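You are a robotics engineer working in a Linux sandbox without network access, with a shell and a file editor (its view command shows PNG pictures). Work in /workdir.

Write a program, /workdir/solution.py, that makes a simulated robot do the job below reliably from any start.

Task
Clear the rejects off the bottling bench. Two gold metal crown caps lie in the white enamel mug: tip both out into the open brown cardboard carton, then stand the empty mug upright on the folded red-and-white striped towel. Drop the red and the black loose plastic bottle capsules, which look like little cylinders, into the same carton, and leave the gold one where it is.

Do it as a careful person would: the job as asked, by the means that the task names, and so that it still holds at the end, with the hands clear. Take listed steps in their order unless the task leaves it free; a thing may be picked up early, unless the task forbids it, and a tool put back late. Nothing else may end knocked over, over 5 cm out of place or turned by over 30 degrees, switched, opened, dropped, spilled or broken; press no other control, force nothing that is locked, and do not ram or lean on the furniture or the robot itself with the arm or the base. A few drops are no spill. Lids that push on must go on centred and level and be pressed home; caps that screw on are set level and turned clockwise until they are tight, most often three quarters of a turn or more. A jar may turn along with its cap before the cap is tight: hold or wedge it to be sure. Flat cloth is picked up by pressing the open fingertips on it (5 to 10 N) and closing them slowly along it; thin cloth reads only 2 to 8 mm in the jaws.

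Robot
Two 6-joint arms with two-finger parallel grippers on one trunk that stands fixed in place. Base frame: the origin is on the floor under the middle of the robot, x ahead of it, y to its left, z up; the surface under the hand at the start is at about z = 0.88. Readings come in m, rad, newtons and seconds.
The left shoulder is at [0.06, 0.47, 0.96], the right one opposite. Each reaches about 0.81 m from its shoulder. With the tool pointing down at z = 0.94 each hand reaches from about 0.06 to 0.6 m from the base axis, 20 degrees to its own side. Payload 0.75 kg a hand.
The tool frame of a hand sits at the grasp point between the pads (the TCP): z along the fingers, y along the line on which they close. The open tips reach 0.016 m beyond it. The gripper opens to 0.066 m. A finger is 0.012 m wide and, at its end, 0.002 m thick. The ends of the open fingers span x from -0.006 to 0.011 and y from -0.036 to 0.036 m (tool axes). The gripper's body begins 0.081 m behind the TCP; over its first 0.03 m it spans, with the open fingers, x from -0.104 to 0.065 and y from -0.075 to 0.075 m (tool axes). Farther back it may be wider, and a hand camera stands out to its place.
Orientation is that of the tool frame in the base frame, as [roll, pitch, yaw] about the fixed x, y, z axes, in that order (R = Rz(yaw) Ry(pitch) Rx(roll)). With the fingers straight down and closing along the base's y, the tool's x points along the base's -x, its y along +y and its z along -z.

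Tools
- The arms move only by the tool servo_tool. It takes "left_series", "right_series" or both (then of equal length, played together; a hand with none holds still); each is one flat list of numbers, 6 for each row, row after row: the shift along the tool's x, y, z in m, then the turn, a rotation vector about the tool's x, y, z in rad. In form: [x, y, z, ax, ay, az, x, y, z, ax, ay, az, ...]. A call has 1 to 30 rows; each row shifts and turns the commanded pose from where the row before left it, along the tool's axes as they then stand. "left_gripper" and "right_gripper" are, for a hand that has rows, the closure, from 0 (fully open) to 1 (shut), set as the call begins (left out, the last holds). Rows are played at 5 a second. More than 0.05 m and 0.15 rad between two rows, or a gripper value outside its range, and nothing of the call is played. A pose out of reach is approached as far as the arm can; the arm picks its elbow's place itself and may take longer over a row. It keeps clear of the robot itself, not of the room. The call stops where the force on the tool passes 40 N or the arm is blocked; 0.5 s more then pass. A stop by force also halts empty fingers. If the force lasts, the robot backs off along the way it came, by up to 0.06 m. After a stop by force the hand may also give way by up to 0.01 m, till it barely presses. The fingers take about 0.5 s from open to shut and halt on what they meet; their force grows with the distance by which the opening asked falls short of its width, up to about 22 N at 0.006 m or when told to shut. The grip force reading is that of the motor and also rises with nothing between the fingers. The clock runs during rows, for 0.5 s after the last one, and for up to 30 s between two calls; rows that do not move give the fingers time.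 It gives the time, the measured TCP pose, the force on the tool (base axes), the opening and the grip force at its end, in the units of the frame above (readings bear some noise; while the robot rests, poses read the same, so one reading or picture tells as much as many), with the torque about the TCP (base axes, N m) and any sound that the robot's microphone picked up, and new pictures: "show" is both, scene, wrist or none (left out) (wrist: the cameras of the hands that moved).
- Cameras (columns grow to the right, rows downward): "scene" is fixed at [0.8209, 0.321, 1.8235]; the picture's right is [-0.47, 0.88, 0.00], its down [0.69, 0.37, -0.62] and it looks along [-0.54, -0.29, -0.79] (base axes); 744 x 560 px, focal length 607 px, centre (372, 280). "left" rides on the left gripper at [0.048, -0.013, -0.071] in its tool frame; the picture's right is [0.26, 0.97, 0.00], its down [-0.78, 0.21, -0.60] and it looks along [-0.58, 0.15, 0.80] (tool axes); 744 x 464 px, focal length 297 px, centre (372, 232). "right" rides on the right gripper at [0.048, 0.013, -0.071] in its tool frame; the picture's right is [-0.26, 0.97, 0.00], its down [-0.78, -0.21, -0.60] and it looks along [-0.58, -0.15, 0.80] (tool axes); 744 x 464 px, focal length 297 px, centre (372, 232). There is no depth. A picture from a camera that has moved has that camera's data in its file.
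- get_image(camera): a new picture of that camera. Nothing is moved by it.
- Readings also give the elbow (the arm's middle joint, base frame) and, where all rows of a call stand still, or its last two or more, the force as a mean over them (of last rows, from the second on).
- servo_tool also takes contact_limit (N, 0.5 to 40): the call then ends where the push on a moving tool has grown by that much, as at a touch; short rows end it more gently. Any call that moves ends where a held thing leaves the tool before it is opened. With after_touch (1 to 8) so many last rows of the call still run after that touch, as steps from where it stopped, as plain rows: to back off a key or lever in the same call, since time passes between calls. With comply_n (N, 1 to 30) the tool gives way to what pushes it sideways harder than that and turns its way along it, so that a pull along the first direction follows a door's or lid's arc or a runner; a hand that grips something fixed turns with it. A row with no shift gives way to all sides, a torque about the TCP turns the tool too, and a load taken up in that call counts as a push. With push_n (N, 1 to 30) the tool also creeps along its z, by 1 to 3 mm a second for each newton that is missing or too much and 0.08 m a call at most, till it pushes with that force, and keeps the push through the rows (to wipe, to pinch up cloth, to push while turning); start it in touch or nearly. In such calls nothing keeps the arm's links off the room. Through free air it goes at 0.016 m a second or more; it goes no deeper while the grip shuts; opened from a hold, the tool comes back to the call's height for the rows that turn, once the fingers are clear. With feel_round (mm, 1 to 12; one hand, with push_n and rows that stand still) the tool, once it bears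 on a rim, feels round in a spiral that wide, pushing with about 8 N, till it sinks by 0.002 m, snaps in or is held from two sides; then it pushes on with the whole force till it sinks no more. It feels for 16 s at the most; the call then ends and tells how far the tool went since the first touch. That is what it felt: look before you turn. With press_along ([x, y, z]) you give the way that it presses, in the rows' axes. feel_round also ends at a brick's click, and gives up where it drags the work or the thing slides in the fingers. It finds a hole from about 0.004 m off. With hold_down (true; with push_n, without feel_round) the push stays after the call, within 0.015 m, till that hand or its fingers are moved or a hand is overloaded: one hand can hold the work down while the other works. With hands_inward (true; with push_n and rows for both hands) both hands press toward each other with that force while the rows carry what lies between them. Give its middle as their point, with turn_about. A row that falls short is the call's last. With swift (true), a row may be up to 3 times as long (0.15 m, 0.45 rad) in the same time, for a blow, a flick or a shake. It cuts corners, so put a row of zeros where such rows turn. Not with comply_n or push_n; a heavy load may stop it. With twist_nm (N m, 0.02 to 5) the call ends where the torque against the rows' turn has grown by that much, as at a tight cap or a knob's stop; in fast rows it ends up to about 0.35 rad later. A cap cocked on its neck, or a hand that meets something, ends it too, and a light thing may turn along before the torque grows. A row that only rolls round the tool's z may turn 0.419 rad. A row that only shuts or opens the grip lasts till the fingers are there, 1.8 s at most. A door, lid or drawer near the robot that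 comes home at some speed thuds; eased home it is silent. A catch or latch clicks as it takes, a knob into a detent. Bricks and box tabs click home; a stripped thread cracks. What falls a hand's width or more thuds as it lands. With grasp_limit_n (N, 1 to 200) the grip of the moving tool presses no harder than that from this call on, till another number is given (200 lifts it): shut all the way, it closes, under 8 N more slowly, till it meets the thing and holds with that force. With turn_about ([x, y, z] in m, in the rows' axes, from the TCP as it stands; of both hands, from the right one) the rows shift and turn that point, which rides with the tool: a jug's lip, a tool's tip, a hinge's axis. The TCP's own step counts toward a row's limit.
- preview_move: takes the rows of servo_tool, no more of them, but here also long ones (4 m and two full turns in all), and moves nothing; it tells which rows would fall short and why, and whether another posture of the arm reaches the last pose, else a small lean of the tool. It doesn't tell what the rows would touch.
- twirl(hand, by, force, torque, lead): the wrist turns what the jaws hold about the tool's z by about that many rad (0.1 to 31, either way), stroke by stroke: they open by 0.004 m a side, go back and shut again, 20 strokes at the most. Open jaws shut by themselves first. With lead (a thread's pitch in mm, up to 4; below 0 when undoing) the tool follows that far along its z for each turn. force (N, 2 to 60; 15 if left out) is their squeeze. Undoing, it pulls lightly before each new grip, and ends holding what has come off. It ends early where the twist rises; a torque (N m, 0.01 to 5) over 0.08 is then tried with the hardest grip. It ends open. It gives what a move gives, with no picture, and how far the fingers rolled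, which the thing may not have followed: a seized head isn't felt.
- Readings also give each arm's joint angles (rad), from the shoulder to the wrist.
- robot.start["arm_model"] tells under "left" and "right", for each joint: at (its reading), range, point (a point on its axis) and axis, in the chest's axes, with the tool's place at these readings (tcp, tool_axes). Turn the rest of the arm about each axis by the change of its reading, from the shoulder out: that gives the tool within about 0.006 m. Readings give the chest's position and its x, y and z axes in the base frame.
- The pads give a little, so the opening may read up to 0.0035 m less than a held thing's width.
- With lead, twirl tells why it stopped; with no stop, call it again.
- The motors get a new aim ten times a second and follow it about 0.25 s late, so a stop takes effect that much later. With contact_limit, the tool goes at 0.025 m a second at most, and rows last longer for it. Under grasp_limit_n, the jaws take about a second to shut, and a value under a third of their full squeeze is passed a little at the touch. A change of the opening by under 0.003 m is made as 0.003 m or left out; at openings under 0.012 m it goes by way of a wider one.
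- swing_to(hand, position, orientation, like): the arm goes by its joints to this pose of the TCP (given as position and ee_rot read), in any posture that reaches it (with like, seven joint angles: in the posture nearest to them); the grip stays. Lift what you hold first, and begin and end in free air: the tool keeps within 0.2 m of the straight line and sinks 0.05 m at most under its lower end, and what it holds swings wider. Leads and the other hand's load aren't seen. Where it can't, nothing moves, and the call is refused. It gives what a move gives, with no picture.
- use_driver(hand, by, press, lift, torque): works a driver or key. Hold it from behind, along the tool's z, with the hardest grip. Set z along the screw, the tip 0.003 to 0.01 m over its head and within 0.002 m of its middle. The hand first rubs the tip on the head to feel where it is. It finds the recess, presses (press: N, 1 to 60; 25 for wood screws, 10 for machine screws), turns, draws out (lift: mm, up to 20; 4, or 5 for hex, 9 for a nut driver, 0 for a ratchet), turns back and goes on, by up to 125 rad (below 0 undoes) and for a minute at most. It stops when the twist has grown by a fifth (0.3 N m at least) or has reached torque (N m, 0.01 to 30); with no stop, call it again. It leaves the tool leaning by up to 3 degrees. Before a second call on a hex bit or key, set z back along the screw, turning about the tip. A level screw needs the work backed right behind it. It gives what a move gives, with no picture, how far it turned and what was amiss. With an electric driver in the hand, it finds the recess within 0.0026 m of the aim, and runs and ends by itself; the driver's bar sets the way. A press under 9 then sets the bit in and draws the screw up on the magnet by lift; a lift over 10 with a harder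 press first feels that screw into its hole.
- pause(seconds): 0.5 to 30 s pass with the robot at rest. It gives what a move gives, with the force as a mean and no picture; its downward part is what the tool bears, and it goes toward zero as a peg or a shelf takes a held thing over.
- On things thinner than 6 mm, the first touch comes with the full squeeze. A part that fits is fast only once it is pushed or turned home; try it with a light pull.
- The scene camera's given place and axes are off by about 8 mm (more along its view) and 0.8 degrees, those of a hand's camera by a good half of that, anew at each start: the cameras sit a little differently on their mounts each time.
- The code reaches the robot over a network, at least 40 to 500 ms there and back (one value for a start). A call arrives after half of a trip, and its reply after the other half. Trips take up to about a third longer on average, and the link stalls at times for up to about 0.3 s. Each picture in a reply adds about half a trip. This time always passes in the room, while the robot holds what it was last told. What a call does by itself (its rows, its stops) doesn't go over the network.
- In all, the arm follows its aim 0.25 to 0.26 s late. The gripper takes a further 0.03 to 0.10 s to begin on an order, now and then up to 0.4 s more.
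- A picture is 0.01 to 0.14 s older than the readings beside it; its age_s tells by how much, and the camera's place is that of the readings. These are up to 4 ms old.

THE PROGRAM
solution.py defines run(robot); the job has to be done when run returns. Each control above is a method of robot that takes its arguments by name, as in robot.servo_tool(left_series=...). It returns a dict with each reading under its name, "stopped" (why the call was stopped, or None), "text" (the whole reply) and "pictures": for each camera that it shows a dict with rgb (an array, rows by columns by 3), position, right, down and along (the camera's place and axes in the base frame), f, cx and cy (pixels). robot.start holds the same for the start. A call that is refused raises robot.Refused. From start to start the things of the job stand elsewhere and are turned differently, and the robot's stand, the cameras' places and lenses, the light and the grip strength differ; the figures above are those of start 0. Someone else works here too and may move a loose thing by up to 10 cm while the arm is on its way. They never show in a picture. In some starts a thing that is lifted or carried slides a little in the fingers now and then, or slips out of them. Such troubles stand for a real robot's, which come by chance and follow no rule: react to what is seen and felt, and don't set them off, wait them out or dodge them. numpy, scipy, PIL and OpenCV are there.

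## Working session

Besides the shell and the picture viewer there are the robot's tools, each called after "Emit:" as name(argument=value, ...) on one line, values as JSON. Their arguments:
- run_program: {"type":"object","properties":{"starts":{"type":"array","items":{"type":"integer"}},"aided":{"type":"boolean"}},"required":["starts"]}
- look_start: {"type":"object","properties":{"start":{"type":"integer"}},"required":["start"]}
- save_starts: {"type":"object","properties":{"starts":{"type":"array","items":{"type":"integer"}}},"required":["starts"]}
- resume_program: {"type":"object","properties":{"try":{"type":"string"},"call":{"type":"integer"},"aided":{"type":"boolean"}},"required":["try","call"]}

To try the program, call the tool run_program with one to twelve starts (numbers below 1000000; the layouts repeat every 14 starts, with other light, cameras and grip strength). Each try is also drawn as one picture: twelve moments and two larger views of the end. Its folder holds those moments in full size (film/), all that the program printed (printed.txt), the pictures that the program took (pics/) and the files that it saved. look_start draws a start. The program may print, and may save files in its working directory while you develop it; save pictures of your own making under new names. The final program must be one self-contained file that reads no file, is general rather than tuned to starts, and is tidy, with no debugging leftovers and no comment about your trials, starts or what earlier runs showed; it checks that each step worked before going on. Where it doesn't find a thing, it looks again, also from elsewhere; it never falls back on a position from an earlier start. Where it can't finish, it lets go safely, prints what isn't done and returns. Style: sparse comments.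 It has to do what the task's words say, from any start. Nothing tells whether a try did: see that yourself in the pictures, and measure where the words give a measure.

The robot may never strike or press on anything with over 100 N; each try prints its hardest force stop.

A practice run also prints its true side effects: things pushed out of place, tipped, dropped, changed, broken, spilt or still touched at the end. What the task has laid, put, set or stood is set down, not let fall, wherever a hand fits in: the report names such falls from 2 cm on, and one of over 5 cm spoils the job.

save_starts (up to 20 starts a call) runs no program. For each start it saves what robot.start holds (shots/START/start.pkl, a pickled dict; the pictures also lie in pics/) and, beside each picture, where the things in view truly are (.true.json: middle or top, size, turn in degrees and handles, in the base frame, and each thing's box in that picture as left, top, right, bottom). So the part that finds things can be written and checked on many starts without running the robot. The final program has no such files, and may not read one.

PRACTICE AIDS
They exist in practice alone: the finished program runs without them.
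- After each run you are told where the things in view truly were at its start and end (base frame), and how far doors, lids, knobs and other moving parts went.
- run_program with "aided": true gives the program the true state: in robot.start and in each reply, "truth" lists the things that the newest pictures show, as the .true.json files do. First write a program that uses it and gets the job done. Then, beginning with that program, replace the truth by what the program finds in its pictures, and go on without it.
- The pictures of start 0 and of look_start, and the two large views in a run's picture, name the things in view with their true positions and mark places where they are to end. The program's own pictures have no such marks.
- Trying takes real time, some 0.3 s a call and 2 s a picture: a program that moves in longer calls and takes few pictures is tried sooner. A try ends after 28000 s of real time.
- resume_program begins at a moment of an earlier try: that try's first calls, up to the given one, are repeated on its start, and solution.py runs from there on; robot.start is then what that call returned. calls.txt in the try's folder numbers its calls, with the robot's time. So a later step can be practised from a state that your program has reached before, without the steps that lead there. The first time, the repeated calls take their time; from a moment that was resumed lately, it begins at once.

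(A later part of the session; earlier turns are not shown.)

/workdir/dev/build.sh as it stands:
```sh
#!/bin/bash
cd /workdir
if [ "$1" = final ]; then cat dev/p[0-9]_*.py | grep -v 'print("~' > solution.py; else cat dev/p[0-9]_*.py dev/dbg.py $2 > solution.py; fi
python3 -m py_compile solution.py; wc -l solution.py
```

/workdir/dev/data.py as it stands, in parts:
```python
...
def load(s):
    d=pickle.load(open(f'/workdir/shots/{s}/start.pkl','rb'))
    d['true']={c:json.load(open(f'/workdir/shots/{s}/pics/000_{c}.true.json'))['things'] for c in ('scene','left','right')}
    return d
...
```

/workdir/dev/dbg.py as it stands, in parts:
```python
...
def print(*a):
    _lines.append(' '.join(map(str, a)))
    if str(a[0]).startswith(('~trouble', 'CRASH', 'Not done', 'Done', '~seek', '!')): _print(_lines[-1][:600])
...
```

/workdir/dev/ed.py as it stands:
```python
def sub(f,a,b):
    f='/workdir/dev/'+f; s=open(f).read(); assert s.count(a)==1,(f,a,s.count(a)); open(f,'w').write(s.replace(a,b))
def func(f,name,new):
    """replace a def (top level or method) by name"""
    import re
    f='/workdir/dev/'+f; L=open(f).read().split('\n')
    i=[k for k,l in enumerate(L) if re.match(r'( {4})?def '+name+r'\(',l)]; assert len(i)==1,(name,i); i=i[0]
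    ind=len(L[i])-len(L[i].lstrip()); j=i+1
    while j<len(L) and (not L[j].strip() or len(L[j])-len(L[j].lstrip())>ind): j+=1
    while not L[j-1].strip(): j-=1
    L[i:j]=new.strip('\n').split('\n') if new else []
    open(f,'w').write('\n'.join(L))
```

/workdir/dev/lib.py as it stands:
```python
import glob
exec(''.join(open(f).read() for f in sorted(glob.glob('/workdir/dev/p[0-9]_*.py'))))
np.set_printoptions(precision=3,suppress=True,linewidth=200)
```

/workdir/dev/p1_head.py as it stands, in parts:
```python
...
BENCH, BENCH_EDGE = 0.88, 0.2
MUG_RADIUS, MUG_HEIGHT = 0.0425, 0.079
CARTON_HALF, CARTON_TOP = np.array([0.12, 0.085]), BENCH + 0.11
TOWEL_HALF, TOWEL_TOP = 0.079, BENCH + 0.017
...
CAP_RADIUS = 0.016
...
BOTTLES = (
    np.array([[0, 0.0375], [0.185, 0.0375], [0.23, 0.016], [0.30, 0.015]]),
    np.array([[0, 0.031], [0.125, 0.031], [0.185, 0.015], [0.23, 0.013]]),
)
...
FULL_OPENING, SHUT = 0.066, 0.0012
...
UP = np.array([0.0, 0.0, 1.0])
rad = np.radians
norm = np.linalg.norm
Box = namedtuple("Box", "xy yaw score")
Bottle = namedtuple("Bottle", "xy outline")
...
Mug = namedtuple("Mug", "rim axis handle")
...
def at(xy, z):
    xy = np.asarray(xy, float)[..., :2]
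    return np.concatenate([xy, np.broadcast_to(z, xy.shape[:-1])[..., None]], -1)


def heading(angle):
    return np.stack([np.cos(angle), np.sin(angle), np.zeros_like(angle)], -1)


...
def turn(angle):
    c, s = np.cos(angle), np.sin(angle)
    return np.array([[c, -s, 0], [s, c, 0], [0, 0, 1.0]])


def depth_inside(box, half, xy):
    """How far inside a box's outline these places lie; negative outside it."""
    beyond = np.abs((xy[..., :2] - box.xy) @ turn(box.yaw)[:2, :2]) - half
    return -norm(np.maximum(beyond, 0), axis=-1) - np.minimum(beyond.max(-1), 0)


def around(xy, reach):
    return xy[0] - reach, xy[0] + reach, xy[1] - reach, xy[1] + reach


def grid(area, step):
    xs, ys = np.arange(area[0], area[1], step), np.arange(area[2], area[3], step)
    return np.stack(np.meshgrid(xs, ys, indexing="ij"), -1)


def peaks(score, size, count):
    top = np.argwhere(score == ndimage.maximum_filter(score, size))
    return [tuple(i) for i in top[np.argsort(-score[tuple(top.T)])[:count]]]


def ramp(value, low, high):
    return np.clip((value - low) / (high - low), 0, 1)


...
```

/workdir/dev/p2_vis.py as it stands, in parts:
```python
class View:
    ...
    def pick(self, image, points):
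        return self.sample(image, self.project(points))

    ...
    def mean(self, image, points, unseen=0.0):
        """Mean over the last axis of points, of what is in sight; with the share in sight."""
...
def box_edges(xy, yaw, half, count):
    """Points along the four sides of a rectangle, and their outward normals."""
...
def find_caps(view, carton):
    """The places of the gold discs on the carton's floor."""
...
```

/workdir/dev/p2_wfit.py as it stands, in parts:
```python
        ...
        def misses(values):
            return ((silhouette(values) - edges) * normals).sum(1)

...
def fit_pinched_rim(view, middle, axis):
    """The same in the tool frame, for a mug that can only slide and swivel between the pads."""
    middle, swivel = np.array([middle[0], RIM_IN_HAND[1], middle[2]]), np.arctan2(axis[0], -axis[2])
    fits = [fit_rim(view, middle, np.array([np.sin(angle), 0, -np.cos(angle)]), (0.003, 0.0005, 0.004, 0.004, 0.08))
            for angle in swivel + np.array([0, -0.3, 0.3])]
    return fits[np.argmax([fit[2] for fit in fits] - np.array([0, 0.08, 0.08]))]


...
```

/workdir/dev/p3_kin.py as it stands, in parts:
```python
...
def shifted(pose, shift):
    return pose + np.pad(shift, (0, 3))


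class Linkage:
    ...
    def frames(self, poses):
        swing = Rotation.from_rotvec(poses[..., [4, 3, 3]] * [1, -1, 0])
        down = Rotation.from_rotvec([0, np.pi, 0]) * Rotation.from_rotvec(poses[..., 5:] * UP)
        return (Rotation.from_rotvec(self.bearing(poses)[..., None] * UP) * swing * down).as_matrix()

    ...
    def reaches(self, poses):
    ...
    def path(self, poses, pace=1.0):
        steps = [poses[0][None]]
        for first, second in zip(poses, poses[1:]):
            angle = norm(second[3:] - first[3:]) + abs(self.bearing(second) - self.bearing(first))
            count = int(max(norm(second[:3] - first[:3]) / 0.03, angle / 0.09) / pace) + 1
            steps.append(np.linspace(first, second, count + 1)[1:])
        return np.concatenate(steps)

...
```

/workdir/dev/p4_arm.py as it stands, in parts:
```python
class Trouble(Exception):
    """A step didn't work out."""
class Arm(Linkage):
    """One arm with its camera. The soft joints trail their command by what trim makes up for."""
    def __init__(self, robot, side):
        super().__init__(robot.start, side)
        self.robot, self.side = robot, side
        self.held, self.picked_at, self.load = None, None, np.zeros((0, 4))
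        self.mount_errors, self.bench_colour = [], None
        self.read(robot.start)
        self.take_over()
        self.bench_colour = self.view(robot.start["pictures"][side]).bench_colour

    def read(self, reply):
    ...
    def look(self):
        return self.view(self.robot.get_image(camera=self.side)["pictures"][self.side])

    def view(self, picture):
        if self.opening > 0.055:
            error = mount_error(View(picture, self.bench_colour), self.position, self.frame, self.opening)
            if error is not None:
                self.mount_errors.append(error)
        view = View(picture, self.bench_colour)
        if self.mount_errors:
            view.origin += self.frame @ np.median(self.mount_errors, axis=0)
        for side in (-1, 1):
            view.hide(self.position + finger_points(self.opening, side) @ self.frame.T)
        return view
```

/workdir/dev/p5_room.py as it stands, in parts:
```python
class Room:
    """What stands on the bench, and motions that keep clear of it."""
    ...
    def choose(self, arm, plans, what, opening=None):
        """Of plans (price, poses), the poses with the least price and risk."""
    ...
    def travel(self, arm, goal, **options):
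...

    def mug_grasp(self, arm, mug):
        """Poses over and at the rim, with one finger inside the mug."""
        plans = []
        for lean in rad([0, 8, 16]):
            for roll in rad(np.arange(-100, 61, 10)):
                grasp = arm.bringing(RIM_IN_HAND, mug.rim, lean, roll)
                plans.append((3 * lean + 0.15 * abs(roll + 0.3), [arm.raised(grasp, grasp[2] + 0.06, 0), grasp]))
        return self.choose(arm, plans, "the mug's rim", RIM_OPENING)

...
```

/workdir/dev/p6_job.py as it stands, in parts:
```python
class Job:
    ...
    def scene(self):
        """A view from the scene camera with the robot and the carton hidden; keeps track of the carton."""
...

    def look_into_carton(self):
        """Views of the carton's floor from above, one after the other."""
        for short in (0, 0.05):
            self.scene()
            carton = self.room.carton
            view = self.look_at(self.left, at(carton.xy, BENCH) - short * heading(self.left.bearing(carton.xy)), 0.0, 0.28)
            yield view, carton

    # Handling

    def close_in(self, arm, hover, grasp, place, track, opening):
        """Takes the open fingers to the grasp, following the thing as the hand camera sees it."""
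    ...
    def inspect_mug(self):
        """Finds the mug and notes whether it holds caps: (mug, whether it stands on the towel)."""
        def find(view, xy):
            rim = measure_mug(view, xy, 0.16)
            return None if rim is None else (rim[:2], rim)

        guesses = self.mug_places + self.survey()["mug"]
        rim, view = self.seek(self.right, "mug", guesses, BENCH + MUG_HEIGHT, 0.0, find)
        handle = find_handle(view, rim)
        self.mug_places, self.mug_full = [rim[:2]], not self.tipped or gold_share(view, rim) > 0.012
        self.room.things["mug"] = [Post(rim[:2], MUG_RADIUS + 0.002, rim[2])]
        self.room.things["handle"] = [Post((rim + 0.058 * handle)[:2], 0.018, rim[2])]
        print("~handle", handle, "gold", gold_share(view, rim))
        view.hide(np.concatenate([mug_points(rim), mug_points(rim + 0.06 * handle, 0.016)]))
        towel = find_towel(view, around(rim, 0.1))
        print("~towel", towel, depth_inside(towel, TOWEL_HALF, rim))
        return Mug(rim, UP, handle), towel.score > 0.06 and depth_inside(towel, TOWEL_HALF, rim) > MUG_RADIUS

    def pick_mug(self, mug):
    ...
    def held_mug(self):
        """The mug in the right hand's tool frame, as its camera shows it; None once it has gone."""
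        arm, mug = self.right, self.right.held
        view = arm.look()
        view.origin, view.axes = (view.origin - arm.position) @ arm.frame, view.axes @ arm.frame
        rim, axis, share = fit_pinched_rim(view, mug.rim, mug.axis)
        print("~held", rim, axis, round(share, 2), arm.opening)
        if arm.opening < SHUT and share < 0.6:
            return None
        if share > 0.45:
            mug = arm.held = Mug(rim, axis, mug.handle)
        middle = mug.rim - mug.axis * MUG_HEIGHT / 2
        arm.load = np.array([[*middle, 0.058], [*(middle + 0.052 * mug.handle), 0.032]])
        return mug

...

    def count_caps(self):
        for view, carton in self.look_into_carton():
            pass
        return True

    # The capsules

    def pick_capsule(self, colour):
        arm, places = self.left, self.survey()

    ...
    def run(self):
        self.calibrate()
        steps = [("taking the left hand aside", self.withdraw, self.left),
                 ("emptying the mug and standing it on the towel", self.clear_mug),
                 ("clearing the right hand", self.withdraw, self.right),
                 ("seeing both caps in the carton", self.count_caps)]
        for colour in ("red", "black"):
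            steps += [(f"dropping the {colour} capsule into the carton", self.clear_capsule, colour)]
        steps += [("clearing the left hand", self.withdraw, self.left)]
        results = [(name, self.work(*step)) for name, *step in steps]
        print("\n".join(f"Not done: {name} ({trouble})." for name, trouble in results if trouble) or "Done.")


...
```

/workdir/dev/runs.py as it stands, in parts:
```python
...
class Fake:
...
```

View /tmp/a.png

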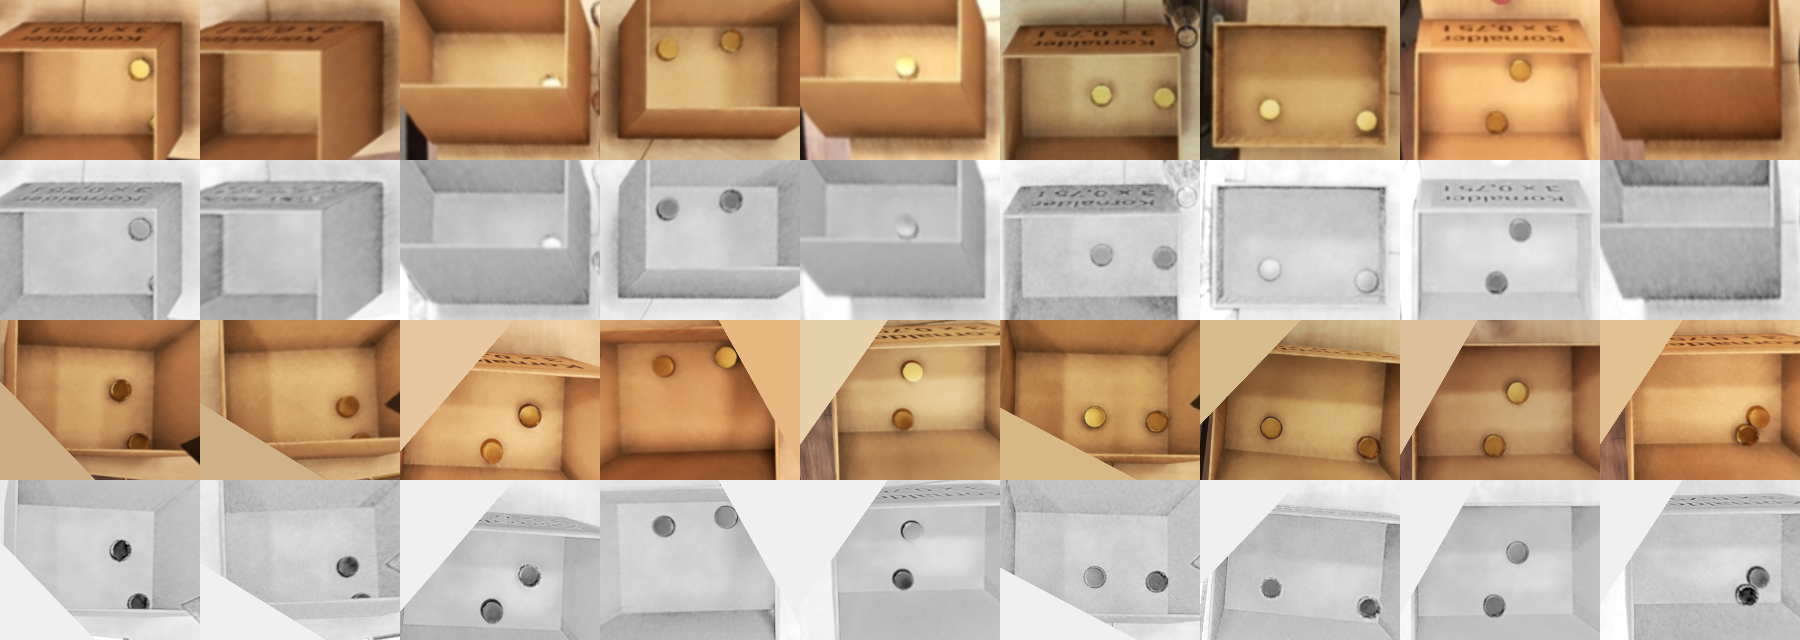

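```bash
cd /workdir; python3 - <<'E'
import pickle
s=pickle.load(open('shots/0/start.pkl','rb'))
print(s['arm_model']['left']['range'], s['arm_model']['left']['at'])
E
grep -h '^~in carton\|^~others' runs/012*/log.txt | cut -c1-150
```

```text
[[-3.05433, 3.05433], [-1.81514, 1.22173], [0.0, 0.0], [0.03491, 3.10669], [-3.05433, 3.05433], [-1.8326, 2.19911], [-3.05433, 3.05433]] [-0.00297, -0.33685, 0.0, 1.58598, 0.00192, 1.89892, -0.00454]
~others [0.456 0.336 0.905] [array([0.385, 0.437]), array([0.376, 0.434]), array([0.574, 0.262])]
~in carton [(0.88, 0.082), (0.24, -0.085), (0.22, -0.122)]
~others [0.385 0.437 0.905] []
~in carton [(0.7, 0.072), (0.28, 0.009), (0.18, 0.014)]
~others [0.426 0.392 0.905] [array([0.222, 0.452]), array([0.481, 0.369])]
~in carton [(0.87, 0.034)]
~others [0.505 0.364 0.905] [array([0.624, 0.386])]
~in carton [(0.91, 0.068), (0.12, -0.072)]
~others [0.396 0.364 0.905] [array([0.367, 0.485]), array([0.361, 0.487]), array([0.547, 0.332])]
~in carton [(0.88, 0.067)]
~others [0.365 0.484 0.905] []
~in carton [(0.88, 0.039), (0.52, -0.085), (0.16, -0.003)]
~others [0.283 0.394 0.905] [array([0.446, 0.333])]
~in carton [(0.86, 0.083)]
~others [0.449 0.335 0.905] [array([0.548, 0.417])]
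~in carton [(0.7, 0.025), (0.43, -0.037), (0.31, 0.038)]
~others [0.369 0.229 0.905] [array([0.494, 0.375])]
~in carton [(0.89, 0.041), (0.21, -0.029)]
~others [0.496 0.372 0.905] [array([0.219, 0.123]), array([0.579, 0.417])]
~in carton [(0.77, 0.03), (0.3, 0.018), (0.22, 0.01)]
~others [0.353 0.34  0.905] [array([0.419, 0.243]), array([0.413, 0.268])]
~in carton [(0.89, 0.046), (0.19, -0.01), (0.18, -0.021)]
~others [0.422 0.248 0.905] []
~in carton [(0.91, 0.078), (0.32, 0.014), (0.1, -0.059)]
```

```bash
cd /workdir; python3 - <<'E'
import sys; sys.path.insert(0,'dev')
from ed import *
func('p2_vis.py','find_caps','''def find_caps(view, carton):
    """The places of the gold discs on the carton's floor."""
    floor = at(grid(around(carton.xy, 0.17), 0.002), BENCH + 0.006)
    spokes, score = heading(np.arange(24) * np.pi / 12), 0
    for radius in CAP_RADIUS + np.array([-0.001, 0.001]):
        inner, rim, outer, beyond = (view.pick(view.blue, floor[..., None, :] + spokes * (radius + d))
                                     for d in (-0.003, -0.001, 0.003, 0.006))
        step = np.maximum(np.abs(inner - outer), np.abs(rim - outer)) - np.abs(outer - beyond)
        score = np.maximum(score, ramp(step, 0.02, 0.12).mean(-1))
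    score *= (depth_inside(carton, CARTON_HALF, floor) > -0.025) * (view.pick(view.free, floor) > 0.99)
    score = ndimage.gaussian_filter(score, 0.7)
    return [(floor[index][:2], score[index]) for index in peaks(score, 21, 4)]
''')
E
cat > dev/t_cap2.py <<'E'
import sys; sys.path.insert(0,'/workdir/dev')
from lib import *; import pickle,lib
sys.modules['__main__'].View=View
for s,carton,out in pickle.load(open('/tmp/caps.pkl','rb')):
    print(s,' | '.join(' '.join(f'{sc:.2f}' for xy,sc in find_caps(v,carton)[:3]) for v in out))
E
python3 dev/t_cap2.py
```

```text
120 0.54 0.53 0.52 | 0.78 0.53 0.53 | 0.98 0.88 0.49 | 0.98 0.87 0.49
121 0.49 0.48 0.47 | 0.51 0.49 0.48 | 0.97 0.40 0.40 | 0.97 0.42 0.40
122 0.51 0.50 0.46 | 0.52 0.52 0.50 | 0.92 0.92 0.57 | 0.90 0.89 0.56
123 0.51 0.48 0.45 | 0.95 0.90 0.51 | 0.97 0.88 0.50 | 0.97 0.82 0.61
124 0.48 0.46 0.46 | 0.49 0.48 0.46 | 0.95 0.77 0.56 | 0.97 0.75 0.52
125 0.72 0.65 0.61 | 0.85 0.78 0.71 | 0.96 0.96 0.63 | 0.97 0.97 0.51
126 0.66 0.62 0.60 | 0.77 0.64 0.63 | 0.96 0.95 0.54 | 0.95 0.91 0.57
127 0.58 0.54 0.52 | 0.97 0.89 0.53 | 0.98 0.94 0.43 | 0.95 0.90 0.52
128 0.60 0.52 0.48 | 0.59 0.53 0.50 | 0.89 0.89 0.55 | 0.92 0.87 0.50
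```

```bash
cd /workdir; python3 - <<'E'
import sys; sys.path.insert(0,'dev')
from ed import *
sub('p2_vis.py',"return [(floor[index][:2], score[index]) for index in peaks(score, 21, 4)]","""print("~caps", [round(float(score[index]), 2) for index in peaks(score, 21, 4)])
    return [floor[index] for index in peaks(score, 21, 2) if score[index] > 0.7]""")
sub('p4_arm.py','''        self.bench_colour = self.view(robot.start["pictures"][side]).bench_colour
''','''        self.camera = self.in_tool_frame(self.view(robot.start["pictures"][side]))
        self.bench_colour = self.camera.bench_colour
''')
sub('p4_arm.py','''    def view(self, picture):''','''    def in_tool_frame(self, view):
        view.origin, view.axes = (view.origin - self.position) @ self.frame, view.axes @ self.frame
        return view

    def view(self, picture):''')
sub('p6_job.py','''        view = arm.look()
        view.origin, view.axes = (view.origin - arm.position) @ arm.frame, view.axes @ arm.frame
        rim, axis, share = fit_pinched_rim(view, mug.rim, mug.axis)
''','''        rim, axis, share = fit_pinched_rim(arm.in_tool_frame(arm.look()), mug.rim, mug.axis)
''')
sub('p5_room.py','''    def mug_grasp(self, arm, mug):''','''    def overlook(self, arm, floor):
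        """The pose that shows the hand camera most of these points in the carton, and the points that it misses."""
        clear = cv2.erode(arm.camera.free, np.ones((41, 41)), borderValue=0)

        def shown(pose):
            frame = arm.frames(pose)
            eye = pose[:3] + frame @ arm.camera.origin
            mouth = floor + (eye - floor) * (CARTON_TOP - BENCH) / (eye[2] - BENCH)
            return (depth_inside(self.carton, CARTON_HALF, mouth) > 0) & (arm.camera.pick(clear, (floor - pose[:3]) @ frame) > 0)

        places = grid(around(self.carton.xy, 0.081), 0.04).reshape(-1, 2)
        poses = np.array([[*xy, *rest] for xy in places
                          for rest in product((1.06, 1.12), rad([0, 15, 30, 45]), [0], rad([-140, -90, -40, 0, 40, 90, 140]))])
        plans = [(0.1 * abs(pose[5]) - 3 * shown(pose).mean(), [pose]) for pose in poses[arm.reaches(poses)]]
        pose = self.choose(arm, plans, "look into the carton", FULL_OPENING)[0]
        print("~overlook", pose, shown(pose).mean())
        return pose, floor[~shown(pose)]

    def mug_grasp(self, arm, mug):''')
func('p6_job.py','look_into_carton','''    def look_into_carton(self):
        """Views from the left hand, one after the other, that together show the carton's floor."""
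        self.scene()
        carton = self.room.carton
        floor = at(carton.xy + CARTON_HALF * grid(around((0, 0), 0.9), 0.2999).reshape(-1, 2) @ turn(carton.yaw)[:2, :2].T, BENCH)
        for _ in range(3):
            if len(floor):
                pose, floor = self.room.overlook(self.left, floor)
                self.room.travel(self.left, pose, rest=1, opening=FULL_OPENING)
                yield self.left.look(), carton
''')
func('p6_job.py','count_caps','''    def count_caps(self):
        places = []
        for view, carton in self.look_into_carton():
            found = find_caps(view, carton)
            if len(found) == 2 or any(norm(cap - other) > 0.06 for cap in found for other in places):
                return True
            places += found
        raise Trouble("fewer than two are in sight there")
''')
sub('p6_job.py','''        return Mug(rim, UP, handle), towel.score > 0.06 and depth_inside(towel, TOWEL_HALF, rim) > MUG_RADIUS
''','''        raised = rim[2] - MUG_HEIGHT > (BENCH + TOWEL_TOP) / 2
        return Mug(rim, UP, handle), raised and towel.score > 0.06 and depth_inside(towel, TOWEL_HALF, rim) > 0.036
''')
E
cat > dev/t_ov.py <<'E'
import sys; sys.path.insert(0,'/workdir/dev')
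from lib import *; from runs import Fake; import lib,data,time
for s in range(14):
    d=data.load(s); arm=Arm(Fake(d),'left'); room=Room(); C=data.get(s,'empty waste carton')[0]
    carton=room.carton=Box(np.array(C['centre'][:2]),rad(C['yaw']),1)
    m=np.array(data.get(s,'enamel mug')[0]['centre'][:2])
    room.bottles=[Bottle(m+x,BOTTLES[0]) for x in ((.175,.415),(.19,.745),(.19,-.005),(.19,.095))]
    floor = at(carton.xy + CARTON_HALF * grid(around((0, 0), 0.9), 0.2999).reshape(-1, 2) @ turn(carton.yaw)[:2, :2].T, BENCH)
    t=time.time(); out=[]
    lib.print=lambda *a:out.append(f'{a[1][:3]-at(carton.xy,0)} {np.degrees(a[1][[3,5]]).round()} {a[2]:.2f}')
    for _ in range(3):
        if len(floor): pose,floor=room.overlook(arm,floor)
    print(s,round(time.time()-t,1),out)
E
python3 dev/t_ov.py
```

```text
0 0.3 ['[-0.081  0.039  1.12 ] [ 0. 40.] 0.94', '[-0.081 -0.041  1.12 ] [30.  0.] 1.00']
1 0.1 ['[-0.081  0.039  1.12 ] [  0. -40.] 1.00']
2 0.2 ['[-0.081  0.039  1.06 ] [  0. -40.] 0.90', '[-0.081 -0.001  1.12 ] [15.  0.] 1.00']
3 0.1 ['[-0.081  0.039  1.12 ] [ 30. -90.] 0.96', '[-0.081 -0.001  1.06 ] [15. 40.] 1.00']
4 0.1 ['[-0.041  0.079  1.12 ] [ 0. 40.] 1.00']
5 0.2 ['[-0.081 -0.001  1.12 ] [ 15. -90.] 0.94', '[-0.081 -0.001  1.12 ] [ 15. -40.] 1.00']
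6 0.1 ['[-0.081  0.039  1.12 ] [0. 0.] 1.00']
7 0.1 ['[-0.041  0.079  1.12 ] [ 0. 40.] 1.00']
8 0.2 ['[-0.041  0.079  1.12 ] [ 0. 40.] 0.94', '[-0.081 -0.041  1.12 ] [30.  0.] 1.00']
9 0.1 ['[-0.041  0.039  1.12 ] [  30. -140.] 0.94', '[-0.041  0.079  1.06 ] [15. 40.] 1.00']
10 0.1 ['[-0.081  0.039  1.12 ] [ 30. -90.] 0.92', '[-0.081  0.079  1.06 ] [  0. -40.] 1.00']
11 0.3 ['[-0.081  0.039  1.12 ] [0. 0.] 0.98', '[-0.081  0.039  1.12 ] [  0. -40.] 1.00']
12 0.1 ['[-0.081  0.039  1.12 ] [ 30. -90.] 0.94', '[-0.081  0.039  1.06 ] [15.  0.] 1.00']
13 0.2 ['[-0.041  0.079  1.12 ] [ 0. 40.] 0.96', '[-0.041  0.039  1.12 ] [0. 0.] 1.00']
```

```bash
cd /workdir; python3 - <<'E'
import sys; sys.path.insert(0,'dev')
from ed import *
sub('p6_job.py',"floor = at(carton.xy + CARTON_HALF * grid(around((0, 0), 0.9), 0.2999).reshape(-1, 2) @ turn(carton.yaw)[:2, :2].T, BENCH)","floor = at(box_edges(carton.xy, carton.yaw, CARTON_HALF - 0.012, 6)[0], BENCH)")
sub('p6_job.py','''            steps += [(f"dropping the {colour} capsule into the carton", self.clear_capsule, colour)]
        steps += [("clearing the left hand", self.withdraw, self.left)]
''','''            steps += [(f"dropping the {colour} capsule into the carton", self.clear_capsule, colour),
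                      ("clearing the left hand", self.withdraw, self.left)]
''')
E
dev/build.sh; cat dev/jumps.py; python3 dev/jumps.py runs/01[012]* 2>&1 | tail -20 | cut -c1-200
```

```text
1349 solution.py
import sys,pickle,numpy as np
for run in sys.argv[1:]:
    start,log=pickle.load(open(run+'/log.pkl','rb')); out=[]
    known=[(t['name'],np.array(t['centre'])) for t in start['truth']]; last=start; ever={}
    for n,(name,kw,o) in enumerate(log,1):
        if 'left_position' in o: last=o
        for t in o.get('truth') or []:
            c=np.array(t['centre'])
            if t['name']=='crown cap' or any(k==t['name'] and np.linalg.norm(c-p)<0.006 for k,p in known): continue
            d=min(np.linalg.norm(c-last[s+'_position']) for s in ('left','right'))
            if any(k==t['name'] for k,p in known) and t['name'] in ('enamel mug','shrink capsule','empty waste carton','folded tea towel') and d>0.09: out.append(f"#{n} {t['name'][-7:]} {t['centre']}")
            known.append((t['name'],c))
    print(run[-3:],*out)
107 #79 capsule [0.472, -0.047, 0.902]
108 #87 capsule [0.323, 0.003, 0.909]
109 #61 capsule [0.352, 0.192, 0.909] #81 capsule [0.309, 0.118, 0.902]
110 #74 capsule [0.391, -0.035, 0.909]
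111 #83 capsule [0.409, 0.052, 0.902] #105 capsule [0.423, 0.134, 0.902]
112 #92 capsule [0.272, 0.09, 0.902]
113 #61 capsule [0.363, 0.124, 0.902] #85 capsule [0.322, 0.144, 0.902]
115 #68 capsule [0.571, 0.087, 0.902]
116 #86 capsule [0.355, 0.141, 0.902]
118 #62 capsule [0.376, 0.151, 0.909]
120 #76 capsule [0.424, -0.011, 0.902] #102 capsule [0.342, -0.006, 0.902]
121 #92 capsule [0.452, -0.131, 0.902]
122 #72 capsule [0.366, 0.01, 0.902] #97 capsule [0.293, -0.037, 0.902]
123 #324 capsule [0.379, 0.118, 0.909] #347 capsule [0.398, 0.081, 0.909]
124 #110 capsule [0.299, -0.032, 0.902]
125 #74 capsule [0.433, 0.067, 0.902] #96 capsule [0.404, 0.205, 0.902]
126 #70 capsule [0.296, 0.062, 0.902] #92 capsule [0.245, 0.016, 0.902] #96 capsule [0.298, 0.087, 0.902]
127 #67 capsule [0.348, 0.139, 0.902] #96 capsule [0.409, 0.034, 0.902]
128 #72 capsule [0.357, 0.054, 0.902] #93 capsule [0.428, 0.01, 0.909]
```

Emit:
run_program(starts=[123,129,130,131,132,133], aided=true)

```text
start 123: the program ran to its end; ended at 177 s after 97 calls; force stops 0; side effects: none; picture: runs/013_start123/film.png
truly, at the start (base frame, m): enamel mug middle [0.4, -0.152, 0.92], turned -90.0 degrees; empty waste carton middle [0.375, 0.12, 0.935], turned -62.0 degrees; crown cap middle [0.4, -0.12, 0.887], turned -90.0 degrees; crown cap middle [0.4, -0.154, 0.887], turned -90.0 degrees; folded tea towel middle [0.41, -0.389, 0.888], turned -91.0 degrees; shrink capsule middle [0.451, 0.34, 0.905], turned 156.0 degrees; shrink capsule middle [0.382, 0.44, 0.905], turned -75.0 degrees; corked bottle middle [0.59, 0.593, 1.03], turned -90.0 degrees; corked bottle middle [0.575, 0.263, 1.03], turned -90.0 degrees; shrink capsule middle [0.59, 0.433, 0.905], turned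 -90.0 degrees; wooden box lid middle [0.59, -0.487, 0.885], turned -90.0 degrees; new cork middle [0.582, 0.698, 0.908], turned -34.0 degrees; ribbon drawer middle [0.445, 0.37, 0.745], slid to 0.0 (shut 0.0, open 0.315)
truly, at the end (base frame, m): enamel mug middle [0.409, -0.401, 0.937], turned -138.0 degrees; empty waste carton middle [0.375, 0.12, 0.935], turned -62.0 degrees; crown cap middle [0.362, 0.074, 0.887], turned 147.0 degrees; crown cap middle [0.294, 0.177, 0.887], turned -150.0 degrees; folded tea towel middle [0.41, -0.389, 0.888], turned -91.0 degrees; shrink capsule middle [0.375, 0.119, 0.909], turned -158.0 degrees; shrink capsule middle [0.358, 0.158, 0.909], turned -113.0 degrees; corked bottle middle [0.59, 0.593, 1.03], turned -90.0 degrees; wooden box lid middle [0.59, -0.487, 0.885], turned -90.0 degrees; shrink capsule middle [0.59, 0.433, 0.905], turned -90.0 degrees; stoppers drawer middle [0.445, -0.59, 0.745], slid to 0.0 (shut 0.0, open 0.315); wooden box lid middle [0.58, -0.797, 0.905], turned -89.0 degrees; wooden box lid middle [0.58, -0.797, 0.895], turned -91.0 degrees
truly, parts that move: ribbon drawer slides from 0 (shut) to 315 (open) mm: 0 at the start, 0 to 0 on the way, 0 at the end; stoppers drawer slides from 0 (shut) to 315 (open) mm: 0 at the start, 0 to 0 on the way, 0 at the end; sprung label roller slides from 0 (shut) to 22 (open) mm: -0 at the start, -0 to -0 on the way, -0 at the end; labeller roller arm turns from 0 (shut) to 52 (open) degrees: 0 at the start, 0 to 0 on the way, 0 at the end; labeller turntable turns from 0 (shut) to 360 (open) degrees: 0 at the start, 0 to 0 on the way, 0 at the end
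Done.

start 129: the program ran to its end; ended at 202 s after 114 calls; force stops 0; side effects: none; picture: runs/013_start129/film.png
truly, at the start (base frame, m): enamel mug middle [0.4, -0.183, 0.92], turned -90.0 degrees; empty waste carton middle [0.52, 0.069, 0.935], turned 168.0 degrees; crown cap middle [0.4, -0.151, 0.887], turned -90.0 degrees; folded tea towel middle [0.346, -0.461, 0.888], turned 41.0 degrees; shrink capsule middle [0.378, 0.236, 0.905], turned -104.0 degrees; shrink capsule middle [0.41, 0.321, 0.905], turned 47.0 degrees; corked bottle middle [0.59, 0.562, 1.03], turned -90.0 degrees; shrink capsule middle [0.59, 0.402, 0.905], turned -90.0 degrees; wooden box lid middle [0.59, -0.518, 0.885], turned -90.0 degrees; corked bottle middle [0.575, 0.232, 1.03], turned -90.0 degrees; new cork middle [0.582, 0.667, 0.908], turned -34.0 degrees; new cork middle [0.582, 0.712, 0.908], turned -87.0 degrees; juice bottle middle [0.59, -0.188, 0.995], turned -90.0 degrees
truly, at the end (base frame, m): enamel mug middle [0.334, -0.466, 0.937], turned -154.0 degrees; empty waste carton middle [0.52, 0.069, 0.935], turned 168.0 degrees; crown cap middle [0.451, 0.018, 0.887], turned -24.0 degrees; crown cap middle [0.489, 0.014, 0.887], turned -159.0 degrees; folded tea towel middle [0.346, -0.461, 0.888], turned 41.0 degrees; shrink capsule middle [0.532, 0.117, 0.902], turned 24.0 degrees; shrink capsule middle [0.475, 0.128, 0.902], turned 10.0 degrees; corked bottle middle [0.59, 0.562, 1.03], turned -90.0 degrees; wooden box lid middle [0.59, -0.518, 0.885], turned -90.0 degrees; stoppers drawer middle [0.445, -0.69, 0.745], slid to 0.0 (shut 0.0, open 0.315)
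truly, parts that move: sprung label roller slides from 0 (shut) to 22 (open) mm: -0 at the start, -0 to -0 on the way, -0 at the end; labeller roller arm turns from 0 (shut) to 52 (open) degrees: 0 at the start, 0 to 0 on the way, 0 at the end; labeller turntable turns from 0 (shut) to 360 (open) degrees: 0 at the start, 0 to 0 on the way, 0 at the end; corks drawer slides from 0 (shut) to 315 (open) mm: 0 at the start, 0 to 0 on the way, 0 at the end; bottle labeller crank turns from 0 (shut) to 360 (open) degrees: 0 at the start, 0 to 0 on the way, 0 at the end; stoppers drawer slides from 0 (shut) to 315 (open) mm: 0 at the start, 0 to 0 on the way, 0 at the end
Done.

start 130: the program ran to its end; ended at 187 s after 104 calls; force stops 0; side effects: none; picture: runs/013_start130/film.png
truly, at the start (base frame, m): enamel mug middle [0.45, -0.171, 0.92], turned -90.0 degrees; empty waste carton middle [0.365, 0.07, 0.935], turned 86.0 degrees; crown cap middle [0.45, -0.139, 0.887], turned -90.0 degrees; crown cap middle [0.45, -0.173, 0.887], turned -90.0 degrees; folded tea towel middle [0.446, -0.424, 0.888], turned -151.0 degrees; shrink capsule middle [0.387, 0.257, 0.905], turned -52.0 degrees; shrink capsule middle [0.5, 0.428, 0.905], turned 145.0 degrees; corked bottle middle [0.64, 0.574, 1.03], turned -90.0 degrees; shrink capsule middle [0.64, 0.414, 0.905], turned -90.0 degrees; corked bottle middle [0.625, 0.244, 1.03], turned -90.0 degrees; wooden box lid middle [0.64, -0.506, 0.885], turned -90.0 degrees
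truly, at the end (base frame, m): enamel mug middle [0.442, -0.436, 0.937], turned -144.0 degrees; empty waste carton middle [0.365, 0.07, 0.935], turned 86.0 degrees; crown cap middle [0.332, 0.078, 0.887], turned 43.0 degrees; crown cap middle [0.345, 0.083, 0.893], turned -149.0 degrees; folded tea towel middle [0.446, -0.424, 0.888], turned -151.0 degrees; shrink capsule middle [0.407, 0.073, 0.902], turned -89.0 degrees; shrink capsule middle [0.342, 0.13, 0.902], turned 42.0 degrees; corked bottle middle [0.64, 0.574, 1.03], turned -90.0 degrees
truly, parts that move: cloths drawer slides from 0 (shut) to 315 (open) mm: 0 at the start, 0 to 0 on the way, 0 at the end; sprung label roller slides from 0 (shut) to 22 (open) mm: -0 at the start, -0 to -0 on the way, -0 at the end; labeller roller arm turns from 0 (shut) to 52 (open) degrees: 0 at the start, 0 to 0 on the way, 0 at the end
~trouble: fewer than two are in sight there
~trouble: fewer than two are in sight there
~trouble: fewer than two are in sight there
~trouble: fewer than two are in sight there
Not done: seeing both caps in the carton (fewer than two are in sight there).

start 131: the program ran to its end; ended at 153 s after 96 calls; force stops 0; side effects: none; picture: runs/013_start131/film.png
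truly, at the start (base frame, m): enamel mug middle [0.512, -0.215, 0.92], turned -90.0 degrees; empty waste carton middle [0.445, 0.067, 0.935], turned -19.0 degrees; crown cap middle [0.512, -0.217, 0.887], turned -90.0 degrees; folded tea towel middle [0.485, -0.454, 0.888], turned 95.0 degrees; shrink capsule middle [0.508, 0.335, 0.905], turned -14.0 degrees; shrink capsule middle [0.542, 0.257, 0.905], turned -162.0 degrees; corked bottle middle [0.702, 0.53, 1.03], turned -90.0 degrees
truly, at the end (base frame, m): enamel mug middle [0.473, -0.453, 0.937], turned -146.0 degrees; empty waste carton middle [0.445, 0.067, 0.935], turned -19.0 degrees; crown cap middle [0.4, 0.055, 0.887], turned 110.0 degrees; crown cap middle [0.556, 0.098, 0.887], turned 3.0 degrees; folded tea towel middle [0.485, -0.454, 0.888], turned 95.0 degrees; shrink capsule middle [0.445, 0.07, 0.909], turned -19.0 degrees; shrink capsule middle [0.384, 0.112, 0.902], turned -160.0 degrees
truly, parts that move: cloths drawer slides from 0 (shut) to 315 (open) mm: 0 at the start, 0 to 0 on the way, 0 at the end; bottle labeller crank turns from 0 (shut) to 360 (open) degrees: 0 at the start, 0 to 0 on the way, 0 at the end; ribbon drawer slides from 0 (shut) to 315 (open) mm: 0 at the start, 0 to 0 on the way, 0 at the end; sprung label roller slides from 0 (shut) to 22 (open) mm: -0 at the start, -0 to -0 on the way, -0 at the end; labeller roller arm turns from 0 (shut) to 52 (open) degrees: 0 at the start, 0 to 0 on the way, 0 at the end; labeller turntable turns from 0 (shut) to 360 (open) degrees: 0 at the start, 0 to 0 on the way, 0 at the end
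Done.

start 132: the program ran to its end; ended at 168 s after 94 calls; force stops 0; side effects: none; picture: runs/013_start132/film.png
truly, at the start (base frame, m): enamel mug middle [0.458, -0.115, 0.92], turned -90.0 degrees; empty waste carton middle [0.372, 0.158, 0.935], turned 135.0 degrees; crown cap middle [0.458, -0.083, 0.887], turned -90.0 degrees; crown cap middle [0.458, -0.117, 0.887], turned -90.0 degrees; folded tea towel middle [0.399, -0.411, 0.888], turned -44.0 degrees; shrink capsule middle [0.421, 0.415, 0.905], turned -143.0 degrees; shrink capsule middle [0.473, 0.349, 0.905], turned -104.0 degrees; corked bottle middle [0.633, 0.3, 1.03], turned -90.0 degrees; corked bottle middle [0.648, 0.63, 1.03], turned -90.0 degrees; shrink capsule middle [0.648, 0.47, 0.905], turned -90.0 degrees; wooden box lid middle [0.648, -0.45, 0.885], turned -90.0 degrees
truly, at the end (base frame, m): enamel mug middle [0.395, -0.419, 0.937], turned -147.0 degrees; empty waste carton middle [0.372, 0.158, 0.935], turned 135.0 degrees; crown cap middle [0.34, 0.14, 0.887], turned 144.0 degrees; crown cap middle [0.386, 0.146, 0.887], turned 75.0 degrees; folded tea towel middle [0.399, -0.411, 0.888], turned -44.0 degrees; shrink capsule middle [0.369, 0.149, 0.916], turned -150.0 degrees; shrink capsule middle [0.346, 0.187, 0.909], turned -97.0 degrees; corked bottle middle [0.648, 0.63, 1.03], turned -90.0 degrees; stoppers drawer middle [0.445, -0.59, 0.745], slid to 0.0 (shut 0.0, open 0.315)
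truly, parts that move: bottle labeller crank turns from 0 (shut) to 360 (open) degrees: 0 at the start, 0 to 0 on the way, 0 at the end; stoppers drawer slides from 0 (shut) to 315 (open) mm: 0 at the start, 0 to 0 on the way, 0 at the end; sprung label roller slides from 0 (shut) to 22 (open) mm: -0 at the start, -0 to -0 on the way, -0 at the end; labeller roller arm turns from 0 (shut) to 52 (open) degrees: 0 at the start, 0 to 0 on the way, 0 at the end; labeller turntable turns from 0 (shut) to 360 (open) degrees: 0 at the start, 0 to 0 on the way, 0 at the end
Done.

start 133: the program ran to its end; ended at 198 s after 103 calls; force stops 0; side effects: none; picture: runs/013_start133/film.png
truly, at the start (base frame, m): enamel mug middle [0.349, -0.165, 0.92], turned -90.0 degrees; empty waste carton middle [0.329, 0.086, 0.935], turned 80.0 degrees; crown cap middle [0.349, -0.133, 0.887], turned -90.0 degrees; folded tea towel middle [0.341, -0.502, 0.888], turned -66.0 degrees; shrink capsule middle [0.338, 0.419, 0.905], turned -95.0 degrees; shrink capsule middle [0.387, 0.309, 0.905], turned 158.0 degrees; corked bottle middle [0.539, 0.58, 1.03], turned -90.0 degrees; shrink capsule middle [0.539, 0.42, 0.905], turned -90.0 degrees; corked bottle middle [0.524, 0.25, 1.03], turned -90.0 degrees; wooden box lid middle [0.539, -0.5, 0.885], turned -90.0 degrees; new cork middle [0.531, 0.685, 0.908], turned -34.0 degrees; juice bottle middle [0.539, -0.17, 0.995], turned -90.0 degrees; new cork middle [0.587, 0.685, 0.908], turned 125.0 degrees
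truly, at the end (base frame, m): enamel mug middle [0.334, -0.51, 0.937], turned -170.0 degrees; empty waste carton middle [0.329, 0.086, 0.935], turned 80.0 degrees; crown cap middle [0.337, 0.052, 0.887], turned -5.0 degrees; crown cap middle [0.343, 0.06, 0.894], turned 8.0 degrees; folded tea towel middle [0.341, -0.502, 0.888], turned -66.0 degrees; shrink capsule middle [0.327, 0.091, 0.909], turned -136.0 degrees; shrink capsule middle [0.304, 0.043, 0.909], turned 153.0 degrees; corked bottle middle [0.539, 0.58, 1.03], turned -90.0 degrees; wooden box lid middle [0.539, -0.5, 0.885], turned -90.0 degrees; shrink capsule middle [0.539, 0.42, 0.905], turned -90.0 degrees; new cork middle [0.531, 0.775, 0.908], turned -140.0 degrees; new cork middle [0.587, 0.685, 0.908], turned 125.0 degrees; cork tray middle [0.559, 0.73, 0.891], turned -90.0 degrees; wooden box lid middle [0.529, -0.81, 0.905], turned -89.0 degrees; wooden box lid middle [0.529, -0.81, 0.895], turned -91.0 degrees; new cork middle [0.587, 0.73, 0.908], turned -9.0 degrees
truly, parts that move: stoppers drawer slides from 0 (shut) to 315 (open) mm: 0 at the start, 0 to 0 on the way, 0 at the end; corks drawer slides from 0 (shut) to 315 (open) mm: 0 at the start, 0 to 0 on the way, 0 at the end; sprung label roller slides from 0 (shut) to 22 (open) mm: -0 at the start, -0 to -0 on the way, -0 at the end
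~trouble: fewer than two are in sight there
~trouble: fewer than two are in sight there
~trouble: fewer than two are in sight there
~trouble: fewer than two are in sight there
Not done: seeing both caps in the carton (fewer than two are in sight there).
```

```bash
cd /workdir; grep -h '^~caps\|^~in carton' runs/013*/log.txt | uniq | cut -c1-100 | paste -s -d' ' | fold -w 220; python3 - <<'E'
import sys; sys.path.insert(0,'dev')
from ed import *
sub('p6_job.py','''        raise Trouble("fewer than two are in sight there")
''','''        if not places:
            raise Trouble("none is in sight there")
        print("Only one cap is in sight in the carton; the other may lie under it.")
        return True
''')
sub('p6_job.py','seeing both caps in the carton','seeing the caps in the carton')
sub('dbg.py',"'Done', ","'Done', 'Only', ")
E
cat > dev/f1.py <<'E'


# ---- fault injection: slips
import os
_pick_mug, _pick_capsule = Job.pick_mug, Job.pick_capsule
_count = {}
def once(key):
    _count[key] = _count.get(key, 0) + 1
    return _count[key] == 1
_move0 = Arm.move
def _slipping(self, *poses, **kw):
    if self.held and poses and poses[-1][2] > self.pose[2] + 0.03 and abs(self.pose[2] - self.picked_at[2]) < 0.002 and once(self.side):
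        _move0(self, shifted(self.pose, (0.02 if self.side == 'right' else 0.03) * UP), rest=1)
        _move0(self, rest=3, opening=0.05)
        _move0(self, poses[-1], rest=1)
        _move0(self, rest=5, opening=0)
        print('!slip', self.side, self.opening)
        return
    return _move0(self, *poses, **kw)
Arm.move = _slipping
E
dev/build.sh dev dev/f1.py
```

```text
~caps [0.98, 0.89, 0.55, 0.49] ~in carton [(0.88, 0.08), (0.22, -0.083), (0.13, -0.002)] ~in carton [(0.88, 0.077), (0.43, -0.034), (0.28, 0.006)] ~caps [0.72, 0.65, 0.57, 0.46] ~caps [0.82, 0.7, 0.62, 0.46] ~in carton [
(0.85, 0.046), (0.4, -0.095), (0.16, 0.01)] ~in carton [(0.6, 0.044), (0.57, -0.063), (0.44, -0.004)] ~caps [0.89, 0.57, 0.53, 0.49] ~caps [0.86, 0.59, 0.51, 0.5] ~caps [0.89, 0.58, 0.55, 0.48] ~caps [0.88, 0.57, 0.53, 0
.5] ~in carton [(0.95, 0.045)] ~in carton [(0.69, 0.058), (0.47, -0.035), (0.34, -0.029)] ~caps [0.85, 0.83, 0.61, 0.56] ~in carton [(0.96, 0.083), (0.41, -0.124), (0.28, -0.021)] ~in carton [(0.73, 0.052), (0.44, 0.018)
, (0.35, 0.02)] ~caps [0.97, 0.94, 0.64, 0.63] ~in carton [(0.95, 0.077), (0.26, -0.012), (0.15, -0.064)] ~in carton [(0.88, 0.063), (0.67, -0.029), (0.44, -0.001)] ~caps [0.84, 0.53, 0.44, 0.42] ~caps [0.84, 0.52, 0.42,
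 0.42] ~caps [0.82, 0.52, 0.41, 0.41] ~caps [0.82, 0.52, 0.42, 0.42] ~in carton [(0.89, 0.079)] ~in carton [(0.91, 0.064), (0.49, -0.051), (0.43, -0.025)]
1372 solution.py
```

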